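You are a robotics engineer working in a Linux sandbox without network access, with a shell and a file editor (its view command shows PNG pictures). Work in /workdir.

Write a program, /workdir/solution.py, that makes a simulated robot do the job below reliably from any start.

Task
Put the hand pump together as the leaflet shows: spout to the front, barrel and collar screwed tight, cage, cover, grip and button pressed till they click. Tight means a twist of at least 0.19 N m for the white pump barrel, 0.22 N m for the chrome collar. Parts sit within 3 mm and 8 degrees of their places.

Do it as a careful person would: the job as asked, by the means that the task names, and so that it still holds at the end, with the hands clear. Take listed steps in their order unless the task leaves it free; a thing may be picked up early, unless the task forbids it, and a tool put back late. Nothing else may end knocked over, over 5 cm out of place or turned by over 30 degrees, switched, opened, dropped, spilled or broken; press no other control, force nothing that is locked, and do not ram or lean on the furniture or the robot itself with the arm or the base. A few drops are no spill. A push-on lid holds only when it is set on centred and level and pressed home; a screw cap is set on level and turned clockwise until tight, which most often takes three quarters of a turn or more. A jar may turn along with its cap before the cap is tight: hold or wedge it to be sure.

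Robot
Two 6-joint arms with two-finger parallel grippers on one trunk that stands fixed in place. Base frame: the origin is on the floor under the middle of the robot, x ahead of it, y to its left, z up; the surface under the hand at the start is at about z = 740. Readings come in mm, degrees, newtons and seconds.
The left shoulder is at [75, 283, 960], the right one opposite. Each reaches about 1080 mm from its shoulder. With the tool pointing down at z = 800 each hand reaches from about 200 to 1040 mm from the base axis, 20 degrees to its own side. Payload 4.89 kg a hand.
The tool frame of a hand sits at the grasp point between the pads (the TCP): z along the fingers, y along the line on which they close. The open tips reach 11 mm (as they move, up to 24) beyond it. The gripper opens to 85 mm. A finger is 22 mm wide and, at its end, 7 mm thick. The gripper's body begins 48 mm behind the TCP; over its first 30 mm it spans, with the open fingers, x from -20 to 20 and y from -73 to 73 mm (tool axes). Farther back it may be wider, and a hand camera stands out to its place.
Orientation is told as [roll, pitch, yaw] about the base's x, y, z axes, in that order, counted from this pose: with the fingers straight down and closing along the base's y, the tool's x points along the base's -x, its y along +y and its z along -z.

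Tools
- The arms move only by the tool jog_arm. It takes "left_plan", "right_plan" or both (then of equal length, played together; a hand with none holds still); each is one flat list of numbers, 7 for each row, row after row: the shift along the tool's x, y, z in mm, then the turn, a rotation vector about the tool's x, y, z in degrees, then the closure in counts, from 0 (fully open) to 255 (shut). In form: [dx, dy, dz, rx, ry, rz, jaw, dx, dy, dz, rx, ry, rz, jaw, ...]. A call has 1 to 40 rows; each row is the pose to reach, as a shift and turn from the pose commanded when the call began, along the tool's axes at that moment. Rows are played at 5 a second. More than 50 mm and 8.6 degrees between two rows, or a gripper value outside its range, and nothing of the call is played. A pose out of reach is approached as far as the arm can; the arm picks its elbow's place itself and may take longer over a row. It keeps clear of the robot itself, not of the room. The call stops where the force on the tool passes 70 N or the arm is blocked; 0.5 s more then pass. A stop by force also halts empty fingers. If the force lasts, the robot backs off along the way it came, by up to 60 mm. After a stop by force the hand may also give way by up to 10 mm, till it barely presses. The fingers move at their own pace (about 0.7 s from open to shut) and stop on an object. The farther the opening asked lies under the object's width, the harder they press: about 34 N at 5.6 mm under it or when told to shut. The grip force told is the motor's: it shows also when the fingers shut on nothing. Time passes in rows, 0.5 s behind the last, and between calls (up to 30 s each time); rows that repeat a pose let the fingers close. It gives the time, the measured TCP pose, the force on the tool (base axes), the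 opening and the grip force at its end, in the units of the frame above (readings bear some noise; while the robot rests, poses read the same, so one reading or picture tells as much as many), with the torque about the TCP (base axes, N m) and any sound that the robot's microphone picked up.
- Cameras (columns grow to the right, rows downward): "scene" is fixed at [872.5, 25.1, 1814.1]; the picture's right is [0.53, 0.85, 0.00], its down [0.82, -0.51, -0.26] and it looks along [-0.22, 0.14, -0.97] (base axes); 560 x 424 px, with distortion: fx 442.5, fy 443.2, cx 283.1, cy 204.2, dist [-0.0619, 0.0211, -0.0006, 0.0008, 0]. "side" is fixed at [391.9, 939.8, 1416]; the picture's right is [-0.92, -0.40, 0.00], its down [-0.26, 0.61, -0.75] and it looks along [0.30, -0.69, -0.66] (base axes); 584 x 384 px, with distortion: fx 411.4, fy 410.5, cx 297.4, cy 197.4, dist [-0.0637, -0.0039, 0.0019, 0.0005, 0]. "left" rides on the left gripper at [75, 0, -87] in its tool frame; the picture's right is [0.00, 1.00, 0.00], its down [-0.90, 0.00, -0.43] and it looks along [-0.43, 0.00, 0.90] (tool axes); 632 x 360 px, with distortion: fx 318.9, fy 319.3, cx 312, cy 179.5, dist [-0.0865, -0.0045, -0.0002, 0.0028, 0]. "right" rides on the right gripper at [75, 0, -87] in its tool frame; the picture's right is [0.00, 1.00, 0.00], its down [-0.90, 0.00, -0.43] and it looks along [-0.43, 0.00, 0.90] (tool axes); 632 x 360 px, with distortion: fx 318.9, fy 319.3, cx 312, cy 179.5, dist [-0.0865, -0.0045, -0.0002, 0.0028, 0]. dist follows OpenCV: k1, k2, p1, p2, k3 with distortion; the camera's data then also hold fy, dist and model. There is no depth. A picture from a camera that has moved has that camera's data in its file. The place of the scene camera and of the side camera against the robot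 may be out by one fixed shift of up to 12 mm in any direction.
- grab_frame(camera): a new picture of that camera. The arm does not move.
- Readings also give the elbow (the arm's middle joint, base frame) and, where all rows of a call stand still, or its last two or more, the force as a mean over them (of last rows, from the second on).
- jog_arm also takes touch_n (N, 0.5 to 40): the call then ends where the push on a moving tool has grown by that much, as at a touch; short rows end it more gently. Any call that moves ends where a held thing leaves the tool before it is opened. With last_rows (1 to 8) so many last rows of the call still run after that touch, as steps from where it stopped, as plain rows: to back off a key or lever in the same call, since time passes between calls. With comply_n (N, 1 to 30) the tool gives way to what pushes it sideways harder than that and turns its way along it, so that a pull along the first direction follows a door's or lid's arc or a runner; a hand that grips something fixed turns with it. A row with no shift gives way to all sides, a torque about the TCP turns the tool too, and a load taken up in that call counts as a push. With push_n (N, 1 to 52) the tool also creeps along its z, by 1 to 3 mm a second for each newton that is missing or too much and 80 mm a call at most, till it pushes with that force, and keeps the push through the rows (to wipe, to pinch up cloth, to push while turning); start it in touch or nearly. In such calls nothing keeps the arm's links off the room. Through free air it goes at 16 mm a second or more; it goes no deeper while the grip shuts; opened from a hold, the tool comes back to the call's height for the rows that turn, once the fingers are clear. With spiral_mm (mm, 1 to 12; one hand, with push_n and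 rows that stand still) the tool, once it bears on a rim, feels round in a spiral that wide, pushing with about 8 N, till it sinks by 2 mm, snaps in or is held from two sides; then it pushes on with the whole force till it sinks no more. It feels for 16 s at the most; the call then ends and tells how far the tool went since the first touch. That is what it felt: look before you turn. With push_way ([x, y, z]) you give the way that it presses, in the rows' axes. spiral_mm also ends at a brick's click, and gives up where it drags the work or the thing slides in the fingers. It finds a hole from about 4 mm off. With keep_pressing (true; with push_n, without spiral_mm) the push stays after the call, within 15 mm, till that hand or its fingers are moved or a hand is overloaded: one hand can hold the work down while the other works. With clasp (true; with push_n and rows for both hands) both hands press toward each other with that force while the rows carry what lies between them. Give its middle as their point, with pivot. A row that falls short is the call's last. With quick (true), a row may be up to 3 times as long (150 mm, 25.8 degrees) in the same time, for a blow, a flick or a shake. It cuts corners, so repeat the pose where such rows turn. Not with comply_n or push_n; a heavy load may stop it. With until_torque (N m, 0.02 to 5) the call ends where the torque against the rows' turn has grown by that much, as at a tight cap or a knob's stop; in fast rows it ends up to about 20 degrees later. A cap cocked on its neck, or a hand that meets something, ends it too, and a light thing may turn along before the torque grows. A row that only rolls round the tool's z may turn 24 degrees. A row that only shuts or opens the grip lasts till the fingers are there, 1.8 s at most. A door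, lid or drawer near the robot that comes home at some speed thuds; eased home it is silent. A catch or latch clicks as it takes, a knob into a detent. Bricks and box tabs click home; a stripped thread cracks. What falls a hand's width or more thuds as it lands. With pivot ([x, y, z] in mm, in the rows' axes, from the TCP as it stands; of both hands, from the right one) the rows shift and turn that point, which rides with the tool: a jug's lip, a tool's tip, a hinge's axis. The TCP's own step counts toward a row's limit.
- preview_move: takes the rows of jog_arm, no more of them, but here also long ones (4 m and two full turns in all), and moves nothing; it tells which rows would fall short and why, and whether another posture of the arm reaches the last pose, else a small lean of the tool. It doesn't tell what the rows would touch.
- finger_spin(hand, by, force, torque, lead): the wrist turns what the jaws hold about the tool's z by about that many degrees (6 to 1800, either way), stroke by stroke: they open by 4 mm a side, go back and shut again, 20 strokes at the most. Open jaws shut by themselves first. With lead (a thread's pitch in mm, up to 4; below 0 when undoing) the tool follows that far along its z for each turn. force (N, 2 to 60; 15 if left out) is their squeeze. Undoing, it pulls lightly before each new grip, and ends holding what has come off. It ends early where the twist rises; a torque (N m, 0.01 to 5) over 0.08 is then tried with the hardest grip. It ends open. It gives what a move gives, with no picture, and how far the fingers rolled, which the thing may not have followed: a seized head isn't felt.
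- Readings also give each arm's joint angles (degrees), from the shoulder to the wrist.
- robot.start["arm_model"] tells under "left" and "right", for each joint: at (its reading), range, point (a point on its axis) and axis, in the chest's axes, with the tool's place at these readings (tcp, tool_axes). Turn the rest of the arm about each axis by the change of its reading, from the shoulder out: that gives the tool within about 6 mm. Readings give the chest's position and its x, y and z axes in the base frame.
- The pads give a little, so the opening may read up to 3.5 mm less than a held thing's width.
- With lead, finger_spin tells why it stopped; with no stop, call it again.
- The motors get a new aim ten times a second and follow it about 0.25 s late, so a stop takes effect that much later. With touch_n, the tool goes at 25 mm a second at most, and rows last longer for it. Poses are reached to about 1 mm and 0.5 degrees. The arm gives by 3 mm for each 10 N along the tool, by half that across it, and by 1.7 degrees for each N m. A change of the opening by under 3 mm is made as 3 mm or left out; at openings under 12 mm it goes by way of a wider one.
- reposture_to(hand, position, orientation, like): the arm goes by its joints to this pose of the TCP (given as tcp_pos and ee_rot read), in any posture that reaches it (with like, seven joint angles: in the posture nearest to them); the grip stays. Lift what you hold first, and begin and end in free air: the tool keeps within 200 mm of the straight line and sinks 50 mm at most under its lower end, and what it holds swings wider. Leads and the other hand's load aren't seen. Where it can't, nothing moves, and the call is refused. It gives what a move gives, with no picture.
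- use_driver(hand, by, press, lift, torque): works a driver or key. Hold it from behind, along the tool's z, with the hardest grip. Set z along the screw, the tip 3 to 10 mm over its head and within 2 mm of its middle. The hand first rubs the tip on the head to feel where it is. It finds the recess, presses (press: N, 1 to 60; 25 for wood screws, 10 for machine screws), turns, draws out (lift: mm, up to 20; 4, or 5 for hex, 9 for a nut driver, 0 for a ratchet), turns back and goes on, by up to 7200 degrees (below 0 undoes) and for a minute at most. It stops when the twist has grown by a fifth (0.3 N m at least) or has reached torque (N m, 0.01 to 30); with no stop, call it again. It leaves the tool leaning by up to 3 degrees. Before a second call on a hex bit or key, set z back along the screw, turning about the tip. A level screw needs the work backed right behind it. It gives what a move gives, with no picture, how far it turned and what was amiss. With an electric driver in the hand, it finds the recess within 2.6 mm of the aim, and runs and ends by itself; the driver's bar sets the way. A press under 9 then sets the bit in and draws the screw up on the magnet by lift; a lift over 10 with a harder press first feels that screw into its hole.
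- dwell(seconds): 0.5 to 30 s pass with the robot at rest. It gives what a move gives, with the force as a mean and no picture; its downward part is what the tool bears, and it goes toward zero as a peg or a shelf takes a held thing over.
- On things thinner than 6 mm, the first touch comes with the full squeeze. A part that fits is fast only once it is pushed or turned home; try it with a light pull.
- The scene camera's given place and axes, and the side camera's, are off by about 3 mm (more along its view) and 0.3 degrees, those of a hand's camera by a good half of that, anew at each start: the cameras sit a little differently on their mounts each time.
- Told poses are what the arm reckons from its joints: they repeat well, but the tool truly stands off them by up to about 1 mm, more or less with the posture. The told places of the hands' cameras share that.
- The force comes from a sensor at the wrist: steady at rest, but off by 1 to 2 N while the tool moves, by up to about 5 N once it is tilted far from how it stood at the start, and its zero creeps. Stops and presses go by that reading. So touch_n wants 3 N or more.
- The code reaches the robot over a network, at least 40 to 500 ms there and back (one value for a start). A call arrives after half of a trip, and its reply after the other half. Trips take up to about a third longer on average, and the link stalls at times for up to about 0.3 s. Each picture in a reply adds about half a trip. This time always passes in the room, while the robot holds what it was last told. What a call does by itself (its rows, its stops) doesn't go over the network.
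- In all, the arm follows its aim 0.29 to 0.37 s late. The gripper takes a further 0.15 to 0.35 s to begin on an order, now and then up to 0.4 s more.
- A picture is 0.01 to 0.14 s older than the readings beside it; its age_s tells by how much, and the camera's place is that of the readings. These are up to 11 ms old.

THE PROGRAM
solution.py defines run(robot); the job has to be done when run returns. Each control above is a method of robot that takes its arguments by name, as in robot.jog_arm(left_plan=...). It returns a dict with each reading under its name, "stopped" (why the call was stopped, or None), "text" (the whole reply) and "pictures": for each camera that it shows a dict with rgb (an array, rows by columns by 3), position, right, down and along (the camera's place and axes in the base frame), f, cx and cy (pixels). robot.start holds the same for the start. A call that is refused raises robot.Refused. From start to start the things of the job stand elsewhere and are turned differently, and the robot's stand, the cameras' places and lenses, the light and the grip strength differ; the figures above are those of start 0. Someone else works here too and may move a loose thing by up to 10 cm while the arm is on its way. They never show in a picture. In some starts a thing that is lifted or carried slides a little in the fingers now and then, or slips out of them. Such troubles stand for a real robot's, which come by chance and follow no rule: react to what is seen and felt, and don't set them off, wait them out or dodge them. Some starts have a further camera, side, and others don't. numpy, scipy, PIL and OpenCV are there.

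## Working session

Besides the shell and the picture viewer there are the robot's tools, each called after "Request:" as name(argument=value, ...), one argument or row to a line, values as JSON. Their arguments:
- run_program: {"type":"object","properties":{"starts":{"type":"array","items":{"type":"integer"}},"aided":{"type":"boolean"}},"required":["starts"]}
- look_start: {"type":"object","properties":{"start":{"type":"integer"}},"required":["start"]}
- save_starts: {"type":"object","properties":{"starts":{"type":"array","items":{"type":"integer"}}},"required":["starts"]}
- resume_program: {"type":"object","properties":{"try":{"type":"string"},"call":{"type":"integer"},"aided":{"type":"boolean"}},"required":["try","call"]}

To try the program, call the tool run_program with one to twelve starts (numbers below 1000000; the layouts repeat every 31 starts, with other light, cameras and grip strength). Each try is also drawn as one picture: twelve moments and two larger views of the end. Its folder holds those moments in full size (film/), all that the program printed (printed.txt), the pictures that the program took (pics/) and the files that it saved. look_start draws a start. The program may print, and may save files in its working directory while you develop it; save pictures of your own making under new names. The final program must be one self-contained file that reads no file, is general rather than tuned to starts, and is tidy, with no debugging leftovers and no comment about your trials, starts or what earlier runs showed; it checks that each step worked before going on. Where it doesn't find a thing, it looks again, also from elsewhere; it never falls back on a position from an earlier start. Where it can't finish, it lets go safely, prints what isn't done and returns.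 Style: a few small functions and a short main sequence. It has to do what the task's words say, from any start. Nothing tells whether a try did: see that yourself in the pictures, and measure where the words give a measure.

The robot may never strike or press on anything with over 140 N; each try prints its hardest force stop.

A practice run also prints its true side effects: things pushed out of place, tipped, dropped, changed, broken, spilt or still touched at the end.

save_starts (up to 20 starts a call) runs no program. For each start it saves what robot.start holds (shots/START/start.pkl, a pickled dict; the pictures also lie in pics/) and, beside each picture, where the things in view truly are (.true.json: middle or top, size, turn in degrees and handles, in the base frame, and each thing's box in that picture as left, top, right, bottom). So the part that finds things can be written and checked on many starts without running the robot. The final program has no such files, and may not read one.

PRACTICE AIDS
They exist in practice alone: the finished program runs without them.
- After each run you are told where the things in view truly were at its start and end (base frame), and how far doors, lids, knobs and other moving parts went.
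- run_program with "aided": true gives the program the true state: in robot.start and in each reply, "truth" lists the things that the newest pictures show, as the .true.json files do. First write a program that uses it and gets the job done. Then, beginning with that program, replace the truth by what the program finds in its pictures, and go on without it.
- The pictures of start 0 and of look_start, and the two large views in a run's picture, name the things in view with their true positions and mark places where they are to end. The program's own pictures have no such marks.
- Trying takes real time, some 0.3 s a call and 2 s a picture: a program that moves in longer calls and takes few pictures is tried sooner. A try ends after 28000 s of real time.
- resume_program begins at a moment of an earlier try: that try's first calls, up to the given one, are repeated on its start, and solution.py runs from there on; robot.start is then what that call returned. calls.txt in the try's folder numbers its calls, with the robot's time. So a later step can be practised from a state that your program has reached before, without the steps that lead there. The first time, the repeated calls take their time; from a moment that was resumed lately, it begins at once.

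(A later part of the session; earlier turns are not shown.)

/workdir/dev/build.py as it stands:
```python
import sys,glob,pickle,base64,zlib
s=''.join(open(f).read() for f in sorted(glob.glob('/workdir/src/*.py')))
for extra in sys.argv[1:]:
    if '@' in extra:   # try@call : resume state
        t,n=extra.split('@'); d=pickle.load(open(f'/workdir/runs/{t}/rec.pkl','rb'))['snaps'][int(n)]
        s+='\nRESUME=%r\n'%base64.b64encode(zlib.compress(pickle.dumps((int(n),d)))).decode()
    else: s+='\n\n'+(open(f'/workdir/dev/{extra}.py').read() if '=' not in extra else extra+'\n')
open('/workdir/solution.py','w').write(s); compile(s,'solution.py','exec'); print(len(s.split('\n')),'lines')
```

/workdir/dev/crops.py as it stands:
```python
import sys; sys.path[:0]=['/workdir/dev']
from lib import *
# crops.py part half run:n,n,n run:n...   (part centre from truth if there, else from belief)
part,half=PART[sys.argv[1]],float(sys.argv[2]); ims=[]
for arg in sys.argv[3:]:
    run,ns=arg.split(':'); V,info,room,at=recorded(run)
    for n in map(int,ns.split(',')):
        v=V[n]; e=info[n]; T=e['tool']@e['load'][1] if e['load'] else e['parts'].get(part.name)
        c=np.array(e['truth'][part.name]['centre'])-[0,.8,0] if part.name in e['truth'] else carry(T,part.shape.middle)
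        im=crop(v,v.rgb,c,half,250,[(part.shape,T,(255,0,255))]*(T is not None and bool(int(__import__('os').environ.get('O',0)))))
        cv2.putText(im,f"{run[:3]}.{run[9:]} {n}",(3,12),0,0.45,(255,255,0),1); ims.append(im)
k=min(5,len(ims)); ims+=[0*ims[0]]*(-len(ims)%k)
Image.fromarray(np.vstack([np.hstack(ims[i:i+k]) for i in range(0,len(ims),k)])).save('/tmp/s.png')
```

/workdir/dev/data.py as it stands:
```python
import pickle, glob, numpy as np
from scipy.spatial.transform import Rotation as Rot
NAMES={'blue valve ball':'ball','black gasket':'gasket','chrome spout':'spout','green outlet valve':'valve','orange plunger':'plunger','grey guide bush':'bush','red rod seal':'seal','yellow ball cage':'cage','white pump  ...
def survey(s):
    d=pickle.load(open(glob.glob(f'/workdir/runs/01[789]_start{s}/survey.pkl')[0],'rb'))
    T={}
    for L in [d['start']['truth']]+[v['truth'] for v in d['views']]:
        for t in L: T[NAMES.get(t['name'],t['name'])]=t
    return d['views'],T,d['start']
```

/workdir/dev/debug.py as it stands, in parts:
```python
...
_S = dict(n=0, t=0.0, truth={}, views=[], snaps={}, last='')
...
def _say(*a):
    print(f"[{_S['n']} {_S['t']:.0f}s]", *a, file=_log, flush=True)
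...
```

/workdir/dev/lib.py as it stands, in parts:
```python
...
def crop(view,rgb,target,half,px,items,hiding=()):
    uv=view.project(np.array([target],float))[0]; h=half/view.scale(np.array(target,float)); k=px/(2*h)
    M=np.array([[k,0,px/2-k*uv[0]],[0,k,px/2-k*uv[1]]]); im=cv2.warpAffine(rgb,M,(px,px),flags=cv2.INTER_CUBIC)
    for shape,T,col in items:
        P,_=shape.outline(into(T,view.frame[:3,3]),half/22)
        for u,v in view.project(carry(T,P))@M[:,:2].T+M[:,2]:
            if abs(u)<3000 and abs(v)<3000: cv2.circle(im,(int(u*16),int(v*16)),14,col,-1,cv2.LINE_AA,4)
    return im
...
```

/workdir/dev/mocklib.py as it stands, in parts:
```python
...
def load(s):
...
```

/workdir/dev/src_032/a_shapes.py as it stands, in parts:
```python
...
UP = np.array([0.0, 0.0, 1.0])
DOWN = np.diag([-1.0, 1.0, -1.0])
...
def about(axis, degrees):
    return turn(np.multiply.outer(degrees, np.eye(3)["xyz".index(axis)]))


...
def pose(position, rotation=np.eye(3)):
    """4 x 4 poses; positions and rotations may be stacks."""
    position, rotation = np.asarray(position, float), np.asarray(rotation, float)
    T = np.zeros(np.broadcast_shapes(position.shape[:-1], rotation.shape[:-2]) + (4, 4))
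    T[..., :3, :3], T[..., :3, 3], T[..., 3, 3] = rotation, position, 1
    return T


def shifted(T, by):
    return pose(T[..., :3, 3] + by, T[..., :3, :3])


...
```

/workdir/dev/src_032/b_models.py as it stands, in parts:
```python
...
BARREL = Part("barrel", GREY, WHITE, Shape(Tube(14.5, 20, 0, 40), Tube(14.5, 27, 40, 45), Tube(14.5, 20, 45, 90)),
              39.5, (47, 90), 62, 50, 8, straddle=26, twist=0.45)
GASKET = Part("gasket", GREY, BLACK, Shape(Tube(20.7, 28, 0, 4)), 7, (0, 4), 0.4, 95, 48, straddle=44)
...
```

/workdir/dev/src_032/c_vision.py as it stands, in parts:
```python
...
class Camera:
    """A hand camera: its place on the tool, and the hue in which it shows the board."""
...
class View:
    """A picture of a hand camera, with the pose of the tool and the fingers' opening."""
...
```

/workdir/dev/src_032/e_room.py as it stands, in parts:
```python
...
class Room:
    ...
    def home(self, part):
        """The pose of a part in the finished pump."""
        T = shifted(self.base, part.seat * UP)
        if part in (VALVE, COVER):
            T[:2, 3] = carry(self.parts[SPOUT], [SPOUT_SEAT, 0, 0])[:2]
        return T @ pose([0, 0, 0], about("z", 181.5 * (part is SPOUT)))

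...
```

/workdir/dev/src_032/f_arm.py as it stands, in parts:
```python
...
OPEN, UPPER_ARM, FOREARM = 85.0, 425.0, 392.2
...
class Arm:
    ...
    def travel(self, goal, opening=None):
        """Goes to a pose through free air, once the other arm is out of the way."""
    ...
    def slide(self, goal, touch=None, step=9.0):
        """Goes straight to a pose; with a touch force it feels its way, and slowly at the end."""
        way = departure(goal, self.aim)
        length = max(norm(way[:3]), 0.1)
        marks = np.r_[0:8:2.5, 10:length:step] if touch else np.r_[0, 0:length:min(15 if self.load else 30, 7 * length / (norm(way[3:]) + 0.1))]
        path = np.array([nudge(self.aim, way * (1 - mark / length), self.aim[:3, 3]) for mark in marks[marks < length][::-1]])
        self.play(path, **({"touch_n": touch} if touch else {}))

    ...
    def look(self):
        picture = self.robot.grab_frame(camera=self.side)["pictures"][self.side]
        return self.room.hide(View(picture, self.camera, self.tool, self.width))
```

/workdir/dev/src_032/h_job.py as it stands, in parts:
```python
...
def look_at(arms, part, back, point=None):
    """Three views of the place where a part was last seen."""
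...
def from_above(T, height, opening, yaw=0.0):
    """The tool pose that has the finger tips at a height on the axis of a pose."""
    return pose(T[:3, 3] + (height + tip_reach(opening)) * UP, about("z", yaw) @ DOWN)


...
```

```bash
cd /workdir; ls runs/033_start23/film; sed -n '/==== INSTALL gasket/,$p' runs/033_start23/log.txt | cut -c1-170 | tail -32; O=0 python3 dev/crops.py gasket 50 033_start23:143; for f in runs/03[23]*/log.txt runs/028*/log.txt; do echo $f $(grep -E 'hold gasket' $f | tail -1 | sed -e 's/.*tilt \([0-9.]*\) err/t\1 err/') $(grep 'seated gasket' $f | sed 's/.*gasket//') $(grep -m1 'PUSHED gasket' $f | cut -d' ' -f5); done
```

```text
00_0s.png
01_23s.png
02_54s.png
03_80s.png
04_116s.png
05_152s.png
06_189s.png
07_240s.png
08_337s.png
09_438s.png
10_514s.png
11_629s.png
[226 583s]      . jog l 15 {'touch_n': 7} [744.  280.2 903.8] [0.  0.2 0.1] F [-0.6  1.3  1.7] w 43.6 0.2 stopped in row 3 (left hand): the force on the tool changed by a
[227 584s]      . jog l 2  [744.4 280.2 920.2] [-0.1  0.1  0.1] F [-0.7  1.  -0.7] w 43.6 0.1 
[227 584s] PUSHED gasket 42.9 clicked False
[227 584s] !! TROUBLE there is no way to take the gasket ['move']
[227 584s] recover left
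[227 584s] recover right
[227 584s] ==== INSTALL gasket last jog_arm
[228 589s]      . jog l 3  [744.3 280.  910.2] [-0.1  0.1 -0.2] F [-0.6  0.5 -0.4] w 85.2 0.1 
[229 591s]      . jog l 6 {'touch_n': 5} [744.4 279.8 884.3] [-0.1  0.1 -0.2] F [-0.8  1.  -0.2] w 85.2 0.0 
[230 592s]      . jog l 1  [744.4 279.8 884.1] [-0.1  0.1 -0.2] F [-0.3  0.7  0. ] w 55.2 0.1 
[231 594s]      . jog l 1  [744.4 279.8 884.1] [-0.1  0.1 -0.2] F [-0.4  0.6  0. ] w 85.2 0.1 
[232 598s]      . jog l 14  [744.  279.9 910.7] [-0.1  0.1 90. ] F [-0.5  0.7 -0.7] w 85.2 0.1 
[233 600s]      . jog l 6 {'touch_n': 5} [744.3 279.8 884.9] [-0.1  0.1 90. ] F [-0.5  1.4 -0.1] w 85.2 0.0 
[234 601s]      . jog l 1  [744.3 279.8 884.9] [-0.1  0.1 90. ] F [-0.2  1.2 -0.3] w 55.2 0.1 
[235 603s]      . jog l 1  [744.3 279.8 884.9] [-0.1  0.1 90. ] F [-0.6  1.3 -0.2] w 85.2 0.0 
[236 607s]      . jog l 18  [744.2 279.9 920.9] [-0.1  0.   0.1] F [-0.1  1.2 -0.3] w 44.5 0.1 
[237 608s]      . jog l 2  [744.1 280.2 908.4] [-0.1  0.   0.1] F [-0.1  1.   0.2] w 44.5 0.0 
[238 610s]      . jog l 17 {'touch_n': 7} [744.1 280.1 903.7] [0.  0.1 0.1] F [-1.   1.3  1.7] w 44.5 0.3 stopped in row 5 (left hand): the force on the tool changed by a
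[239 612s]      . jog l 15 {'touch_n': 7} [744.1 280.  903.6] [0.  0.1 0.1] F [-0.7  1.4  2.1] w 44.5 0.1 stopped in row 3 (left hand): the force on the tool changed by a
[240 614s]      . jog l 8 {'push_n': 15} [744.6 279.9 902.4] [ 0.  -0.3  0.1] F [-2.1 -0.3 12.5] w 44.9 3.6 
[241 615s]      . jog l 2  [744.5 279.9 902.6] [-0.2 -0.2  0.1] F [0.4 0.7 3.3] w 44.5 1.6 
[242 617s]      . jog l 15 {'touch_n': 7} [744.4 280.  902.6] [-0.3 -0.2  0. ] F [-1.4  0.5  0.4] w 44.5 1.3 stopped in row 4 (left hand): the force on the tool changed b
[243 618s]      . jog l 2  [744.9 277.4 917.5] [-0.5 -0.4  0. ] F [ 7.3 -6.  -7.7] w 42.8 0.0 
[243 618s] PUSHED gasket 41.7 clicked False
[243 618s] !! TROUBLE there is no way to take the gasket ['move']
[243 618s] recover left
[244 623s]      . jog l 1  [745.5 276.5 916.6] [-0.8 -0.8  0.1] F [ 3.8 -4.2 -4.5] w 51.6 0.0 
[245 624s]      . jog l 3  [743.1 279.6 960.5] [-0.2  0.2  0.1] F [-0.6  1.  -1. ] w 52.0 0.0  heard: thud
[245 624s] recover right
[246 627s]      . jog l 10  [ 520.9  540.8 1060.5] [ 0.3  0.  -0.2] F [-0.5  1.3 -0.3] w 52.0 0.0 
[247 628s]      . jog r 3  [ 519.8 -539.7 1059.5] [0.1 0.  0. ] F [0.2 0.3 0. ] w 85.2 0.0 
[247 628s] END cpu 62
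runs/032_start11/log.txt t6.0 err [ 0.6 -0.3 -0.3] true tilt 6 changed [ 2.6 0.4 -0.7 0.1 1.1 -0. ] [ 0.1 -0.2 42.6] 0.4
runs/032_start15/log.txt t5.8 err [ 1.8 -1. -0.1] true tilt 6 changed [-0.7 -0. 0.5 -0. 0.9 -0. ] [-0.3 0.3 43.2] 0.8
runs/032_start16/log.txt t6.2 err [ 1. -1.1 -0.8] true tilt 6 changed [ 2.8 0.3 -0.7 -0.2 1.4 0.1] [ 0. 0.6 43. ] 0.1
runs/032_start4/log.txt t7.7 err [ 0.3 0.1 -0.3] true tilt 8 changed [ 0.7 0.7 0.1 -1.6 0.6 0.6] [-0.2 0.1 44. ] 0.1
runs/032_start5/log.txt t7.2 err [ 0.3 0.2 -0.8] true tilt 6 changed [-0.3 0.3 0.1 -0.6 -3.7 -0.2] [-0. -0.1 43.1] 0.2
runs/032_start6/log.txt t6.2 err [ 0.5 0.4 -0.9] true tilt 6 changed [ 3.9 0.5 -1. -0.2 0.1 0.1] [ 0.2 0.1 42.5] 0.2
runs/033_start18/log.txt t6.7 err [-0.4 -0.1 -0.4] true tilt 8 changed [ 5.1 0. -1.4 -0.4 2.1 0.1] [-0.1 -0.2 42.1] -0.2
runs/033_start20/log.txt t6.9 err [-0.2 0.7 -0.5] true tilt 6 changed [-0.3 0.1 0.1 -0.3 -2.7 -0.1] [ 0.3 0.1 43.3] -0.6
runs/033_start21/log.txt t6.2 err [ 1.6 -0.9 -0.2] true tilt 6 changed [ 1.5 0.3 -0.2 -0.2 1.3 0.1] [ 0.2 0.2 43. ] 0.4
runs/033_start22/log.txt t6.1 err [-0. -0.1 -0.8] true tilt 6 changed [ 4.3 0.2 -1.3 -0.3 1. 0.1] [ 1.4 0.2 42.2] 0.0
runs/033_start23/log.txt t7.4 err [-2.2 0.6 2.2] true tilt 10 changed [ 2.3 0.8 -0.6 -1.3 0.2 0.5] [-0.3 0. 43.8] 43.4
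runs/033_start24/log.txt t6.5 err [-0. 0. -0.] true tilt 6 changed [-0.3 0.4 0.4 -0.2 -0.2 0.1] [ 0.1 -0. 43.1] 0.0
runs/033_start25/log.txt t7.0 err [0.2 0.6 0.3] true tilt 5 changed [-0.3 0.4 0.2 -1. 1.1 0.4] [-0.1 0.5 44.1] -0.3
runs/033_start26/log.txt t6.7 err [ 1.1 -0.9 -0.4] true tilt 6 changed [ 2.8 0.4 -0.7 -0.7 1.6 0.2] [ 0.3 0.2 43. ] 0.5
runs/028_start0/log.txt t6.9 err [ 0. -1.3 -0.7] true tilt 7 changed [ 3.2 0.3 -0.8 -0.7 1.2 0.3] [-0.1 0.5 43. ] 0.0
runs/028_start1/log.txt t6.2 err [ 0.7 0.3 -1.1] true tilt 7 changed [ 2.9 0. -0.6 -0.3 1.1 0.1] [-0.4 0.1 42.5] 0.0
runs/028_start2/log.txt t6.2 err [ 0. 0.5 -0.6] true tilt 6 changed [-0.2 0.2 0.4 -0.3 -0.3 0.1] [-0. 0.1 42.8] -0.5
runs/028_start3/log.txt t6.6 err [-0.6 0. -0.7] true tilt 7 changed [ 2.3 -0. -0.5 -0.4 1. 0.1] [ 0.4 0.2 42.4] -0.5
runs/028_start7/log.txt t6.2 err [ 0. -0.6 -0.4] true tilt 6 changed [ 3.1 0.6 -0.7 -0.1 0.1 0.1] [ 0.3 0.2 43. ] 0.3
runs/028_start8/log.txt
```

View /workdir/runs/033_start23/film.png

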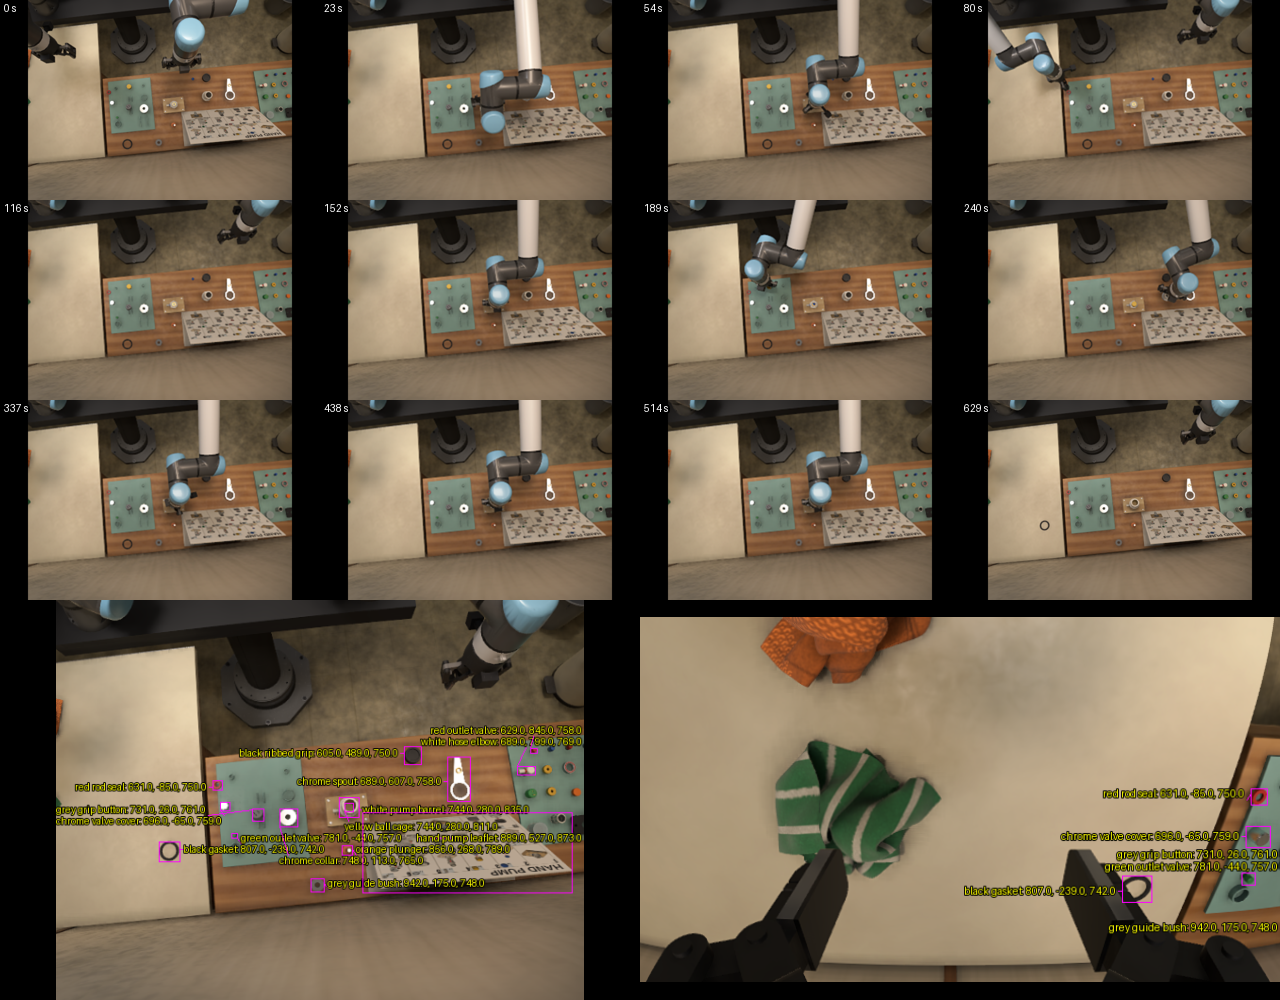

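```bash
cd /workdir; cat > dev/t_gasket.py <<'EOF'
def _peek(arms, tag):
    views = look_at(arms, BARREL, 55, [0,0,90])
    t=_S['truth']; _say('PEEK', tag, {k:t['gasket'][k] for k in ('centre','tilt','yaw')}, 'barrel', t['barrel']['centre'], t['barrel']['yaw'])
def install(arms, part):
    if part in arms[0].room.fitted: return
    left, room = arms[0], arms[0].room
    room.parts[GASKET]=shifted(room.home(GASKET),43*UP)
    _peek(arms,'start')
    left.travel(pose(room.base[:3,3]+[-70,-40,160],about('z',20.)@about('y',-50.)@DOWN),OPEN); left.look()
    raise SystemExit
tighten=lambda *a:None
EOF
python3 - <<'EOF'
import pickle
d=pickle.load(open('/workdir/runs/033_start23/rec.pkl','rb')); print(list(d['snaps']))
s=dict(d['snaps'][163]); 
# make a snapshot for call 147 (just after release)
import copy,numpy as np
s=copy.deepcopy(s); d['snaps'][147]=s
from scipy.spatial.transform import Rotation as R
T=np.eye(4); T[:3,3]=[730.4,298.7,945.4]; T[:3,:3]=R.from_euler('xyz',[5.1,-20.1,-2.1],degrees=True).as_matrix()@np.diag([-1.,1,-1]); s['arms'][0]['aim']=T; s['arms'][0]['opening']=15
pickle.dump(d,open('/workdir/runs/033_start23/rec.pkl','wb'))
EOF
sed -n 145,149p runs/033_start23/calls.txt | cut -c1-150; python3 dev/build.py debug t_gasket 033_start23@147
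```

```text
[47, 71, 101, 128, 163, 179, 195, 211, 227]
145 413.2 s jog_arm
146 414.6 s jog_arm
147 416.0 s jog_arm
148 417.8 s jog_arm
149 420.1 s jog_arm
1771 lines
```

View /tmp/s.png

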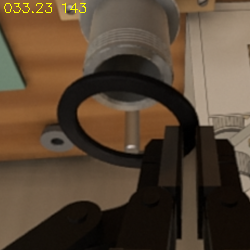

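Request:
resume_program(
  try="033_start23",
  call=147,
  aided=true,
)

```text
start 23: the program ran to its end; ended at 435 s after 9 calls; force stops 0; side effects: none; picture: runs/034_start23/film.png
truly, at the start (base frame, mm): blue valve ball middle [604.0, 410.0, 748.0], turned 90.0 degrees; black gasket middle [935.0, -2.0, 742.0], turned 82.0 degrees; chrome spout middle [689.0, 607.0, 758.0], turned -94.0 degrees; green outlet valve middle [781.0, -44.0, 757.0], turned -126.0 degrees; orange plunger middle [856.0, 268.0, 789.0], turned 107.0 degrees; grey guide bush middle [942.0, 175.0, 748.0], turned -77.0 degrees; red rod seal middle [631.0, -84.0, 750.0], turned -95.0 degrees; yellow ball cage middle [613.0, 38.0, 759.0], turned -90.0 degrees; white pump barrel middle [717.0, 468.0, 785.0], turned -87.0 degrees; chrome valve cover middle [696.0, -65.0, 759.0], turned -133.0 degrees; chrome collar middle [748.0, 113.0, 765.0], turned -90.0 degrees; black ribbed grip middle [605.0, 489.0, 750.0], turned -75.0 degrees; grey grip button middle [731.0, 26.0, 761.0], turned 38.0 degrees; hand pump leaflet middle [889.0, 527.0, 873.0], turned -92.0 degrees; small draining board middle [718.0, 38.0, 750.0], turned -90.0 degrees
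truly, at the end (base frame, mm): blue valve ball middle [744.0, 280.0, 809.0], turned 71.0 degrees; black gasket middle [745.0, 280.0, 876.0], turned 102.0 degrees; chrome spout middle [689.0, 607.0, 758.0], turned -94.0 degrees; green outlet valve middle [781.0, -44.0, 757.0], turned -126.0 degrees; orange plunger middle [856.0, 268.0, 789.0], turned 107.0 degrees; grey guide bush middle [942.0, 175.0, 748.0], turned -77.0 degrees; red rod seal middle [631.0, -84.0, 750.0], turned -95.0 degrees; yellow ball cage middle [744.0, 280.0, 811.0], turned -72.0 degrees; white pump barrel middle [744.0, 280.0, 835.0], turned -99.0 degrees; chrome valve cover middle [696.0, -65.0, 759.0], turned -133.0 degrees; chrome collar middle [748.0, 113.0, 765.0], turned -90.0 degrees; black ribbed grip middle [605.0, 489.0, 750.0], turned -75.0 degrees; grey grip button middle [731.0, 26.0, 761.0], turned 38.0 degrees; small draining board middle [718.0, 38.0, 750.0], turned -90.0 degrees; hand pump leaflet middle [889.0, 527.0, 873.0], turned -92.0 degrees
```

```bash
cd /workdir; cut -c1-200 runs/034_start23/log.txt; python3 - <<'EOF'
import sys; sys.path[:0]=['/workdir/dev']
from lib import *
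d=pickle.load(open('/workdir/runs/034_start23/rec.pkl','rb')); ims=[]
for e in d['views']:
    pic=dict(e['pic']); pic['rgb']=cv2.imdecode(pic['rgb'],1); c=Camera(); c.mount=e['mount']; v=View(pic,c,e['tool'],e['width'])
    ims.append(crop(v,pic['rgb'],[744,280,876],42,380,[]))
Image.fromarray(np.hstack(ims)).save('/tmp/s.png')
EOF
```

```text
[148 418s]      . jog l 5  [744.6 279.7 934.8] [-0.3 -0.2  0.2] F [-0.5  0.5 -0.6] w 85.2 0.0 
[150 422s]      . jog l 16  [744.7 279.6 935.1] [   0.    -0.1 -104.6] F [-0.5  0.6 -0.3] w 85.2 0.0 
[152 428s]      . jog l 21  [744.4 279.7 935. ] [-0.1  0.1 58.6] F [-0.3  1.1 -0.9] w 85.2 0.0 
[153 430s]      . jog l 8  [744.4 279.7 934.9] [ -0.1   0.2 105.1] F [-0.1  1.1  0. ] w 85.2 0.2 
[154 430s] PEEK start {'centre': [745.0, 280.0, 876.0], 'tilt': 21, 'yaw': 102.0} barrel [744.0, 280.0, 835.0] -99.0
[155 434s]      . jog l 16  [674.1 240.1 900. ] [  0.1 -50.1  19.8] F [ 0.   1.2 -0.8] w 85.2 0.1 
[156 434s] END cpu 1
```

View /tmp/s.png

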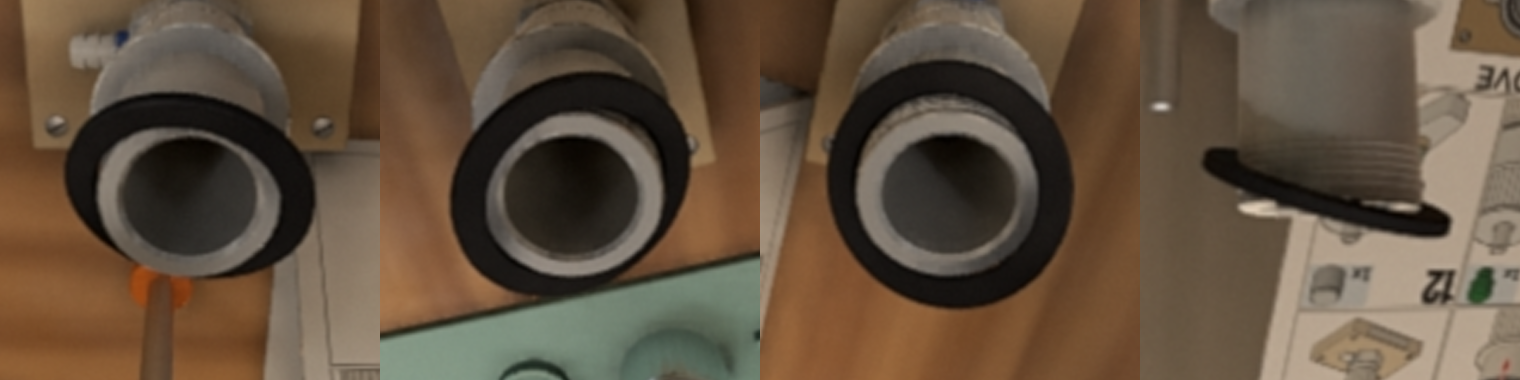

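```bash
cd /workdir; cat > dev/t_gasket.py <<'EOF'
def _tell(arm, tag):
    arm.robot.grab_frame(camera='left')
    t=_S['truth']; _say('PEEK', tag, {k:t['gasket'][k] for k in ('centre','tilt','yaw')})
def install(arms, part):
    if part in arms[0].room.fitted: return
    left, room = arms[0], arms[0].room
    home=room.parts[GASKET]=room.home(GASKET)
    for yaw in YAWS:
        down=from_above(home,4,W,yaw)
        left.travel(shifted(down,60*UP),W); left.slide(shifted(down,50*UP))
        left.slide(shifted(down,-5*UP),7,3.5); _tell(left,f'yaw {yaw} height %.1f'%(left.tool[2,3]-down[2,3]))
        left.slide(shifted(down,60*UP)); _tell(left,'after')
        if _S['truth']['gasket']['centre'][2]<845: break
    raise SystemExit
tighten=lambda *a:None
EOF
python3 dev/build.py debug t_gasket 033_start23@147 "YAWS=(90.,45.,-45.,0.)" W=46
```

```text
1781 lines
```

Request:
resume_program(
  try="033_start23",
  call=147,
  aided=true,
)

```text
start 23: the program ran to its end; ended at 434 s after 12 calls; force stops 0; side effects: none; picture: runs/035_start23/film.png
truly, at the start (base frame, mm): blue valve ball middle [604.0, 410.0, 748.0], turned 90.0 degrees; black gasket middle [935.0, -2.0, 742.0], turned 82.0 degrees; chrome spout middle [689.0, 607.0, 758.0], turned -94.0 degrees; green outlet valve middle [781.0, -44.0, 757.0], turned -126.0 degrees; orange plunger middle [856.0, 268.0, 789.0], turned 107.0 degrees; grey guide bush middle [942.0, 175.0, 748.0], turned -77.0 degrees; red rod seal middle [631.0, -84.0, 750.0], turned -95.0 degrees; yellow ball cage middle [613.0, 38.0, 759.0], turned -90.0 degrees; white pump barrel middle [717.0, 468.0, 785.0], turned -87.0 degrees; chrome valve cover middle [696.0, -65.0, 759.0], turned -133.0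 degrees; chrome collar middle [748.0, 113.0, 765.0], turned -90.0 degrees; black ribbed grip middle [605.0, 489.0, 750.0], turned -75.0 degrees; grey grip button middle [731.0, 26.0, 761.0], turned 38.0 degrees; hand pump leaflet middle [889.0, 527.0, 873.0], turned -92.0 degrees; small draining board middle [718.0, 38.0, 750.0], turned -90.0 degrees
truly, at the end (base frame, mm): black gasket middle [743.0, 279.0, 837.0], turned 107.0 degrees; chrome spout middle [689.0, 607.0, 758.0], turned -94.0 degrees; green outlet valve middle [781.0, -44.0, 757.0], turned -126.0 degrees; orange plunger middle [856.0, 268.0, 789.0], turned 107.0 degrees; grey guide bush middle [942.0, 175.0, 748.0], turned -77.0 degrees; red rod seal middle [631.0, -84.0, 750.0], turned -95.0 degrees; white pump barrel middle [744.0, 280.0, 835.0], turned -99.0 degrees; chrome valve cover middle [696.0, -65.0, 759.0], turned -133.0 degrees; chrome collar middle [748.0, 113.0, 765.0], turned -90.0 degrees; black ribbed grip middle [605.0, 489.0, 750.0], turned -75.0 degrees; grey grip button middle [731.0, 26.0, 761.0], turned 38.0 degrees; hand pump leaflet middle [889.0, 527.0, 873.0], turned -92.0 degrees; small draining board middle [718.0, 38.0, 750.0], turned -90.0 degrees
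```

```bash
cd /workdir; cut -c1-170 runs/035_start23/log.txt
```

```text
[148 420s]      . jog l 15  [744.4 279.9 920.3] [ 0.1  0.3 90.4] F [ 0.   0.6 -0.3] w 46.0 0.0 
[149 421s]      . jog l 2  [744.3 280.1 910.6] [ 0.1  0.3 90.4] F [-0.5  0.9 -0.1] w 46.0 0.2 
[150 423s]      . jog l 17 {'touch_n': 7} [743.6 280.1 905.3] [ 0.4  0.2 90.4] F [-0.8  1.   1.1] w 46.0 0.7 stopped in row 4 (left hand): the force on the tool changed b
[151 423s] PEEK yaw 90.0 height 44.7 {'centre': [745.0, 279.0, 881.0], 'tilt': 2, 'yaw': 103.0}
[152 424s]      . jog l 2  [744.7 279.9 919.8] [-0.2  0.2 90.4] F [-0.5  1.1 -0.6] w 46.0 0.0 
[153 424s] PEEK after {'centre': [745.0, 280.0, 876.0], 'tilt': 20, 'yaw': 102.0}
[154 427s]      . jog l 8  [744.6 280.  919.7] [-0.1  0.1 45.1] F [-0.2  1.3 -0.9] w 46.0 0.0 
[155 428s]      . jog l 2  [743.6 280.  910.1] [-0.1  0.1 45.1] F [-0.5  1.  -0.9] w 46.0 0.1 
[156 432s]      . jog l 17 {'touch_n': 7} [744.6 279.8 860.7] [-0.1  0.1 45.1] F [-0.5  0.7  0.6] w 46.0 0.1 stopped in row 17 (left hand): the force on the tool changed 
[157 432s] PEEK yaw 45.0 height 0.1 {'centre': [743.0, 279.0, 837.0], 'tilt': 0, 'yaw': 107.0}
[158 434s]      . jog l 3  [744.7 279.7 920.7] [-0.1  0.1 45.1] F [-0.3  0.8 -0.7] w 46.0 0.1 
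[159 434s] PEEK after {'centre': [743.0, 279.0, 837.0], 'tilt': 0, 'yaw': 107.0}
[159 434s] END cpu 1
```

```bash
cd /workdir; cat dev/ev_hold.py; P=gasket RUNS="028 029 032 033" python3 dev/ev_hold.py 2>&1 | tail -50
```

```text
import sys,os; sys.path[:0]=['/workdir/dev']
from lib import *
want=os.environ.get('P','gasket').split(',')
class A: pass
for run in sorted(glob.glob('/workdir/runs/%s*'%os.environ.get('RUNS','02[89]'))):
    run=run.split('/')[-1]; V,info,room,at=recorded(run)
    for n,e in info.items():
        if e['by']!='check_hold' or (e['load'][0] not in want and want!=['all']): continue
        part=PART[e['load'][0]]; v=V[n]; a=A(); a.load=(part,e['load'][1]); a.tool=e['tool']; a.look=lambda: v
        check_hold(a); U=a.tool@a.load[1]; T=a.tool@e['load'][1]; t=e['truth'].get(part.name)
        if t is None: continue
        err=carry(U,part.shape.middle)-t['centre']; err0=carry(T,part.shape.middle)-t['centre']
        if want==['all'] and max(norm(err),norm(err0))<2 and (part is BALL or abs(tilt(U)-t['tilt'])<2.5): continue
        print(run[:3],run[9:],n,part.name,'lean %3.0f'%(np.degrees(np.arcsin(e['load'][1][0,2]))),'before',err0.round(1),'after',err.round(1),'tilt %.0f/%d'%(tilt(U),t['tilt']),'sup %.2f>%.2f'%(edge_support(part.shape,T,[v]),edge_support(part.shape,U,[v])))
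```

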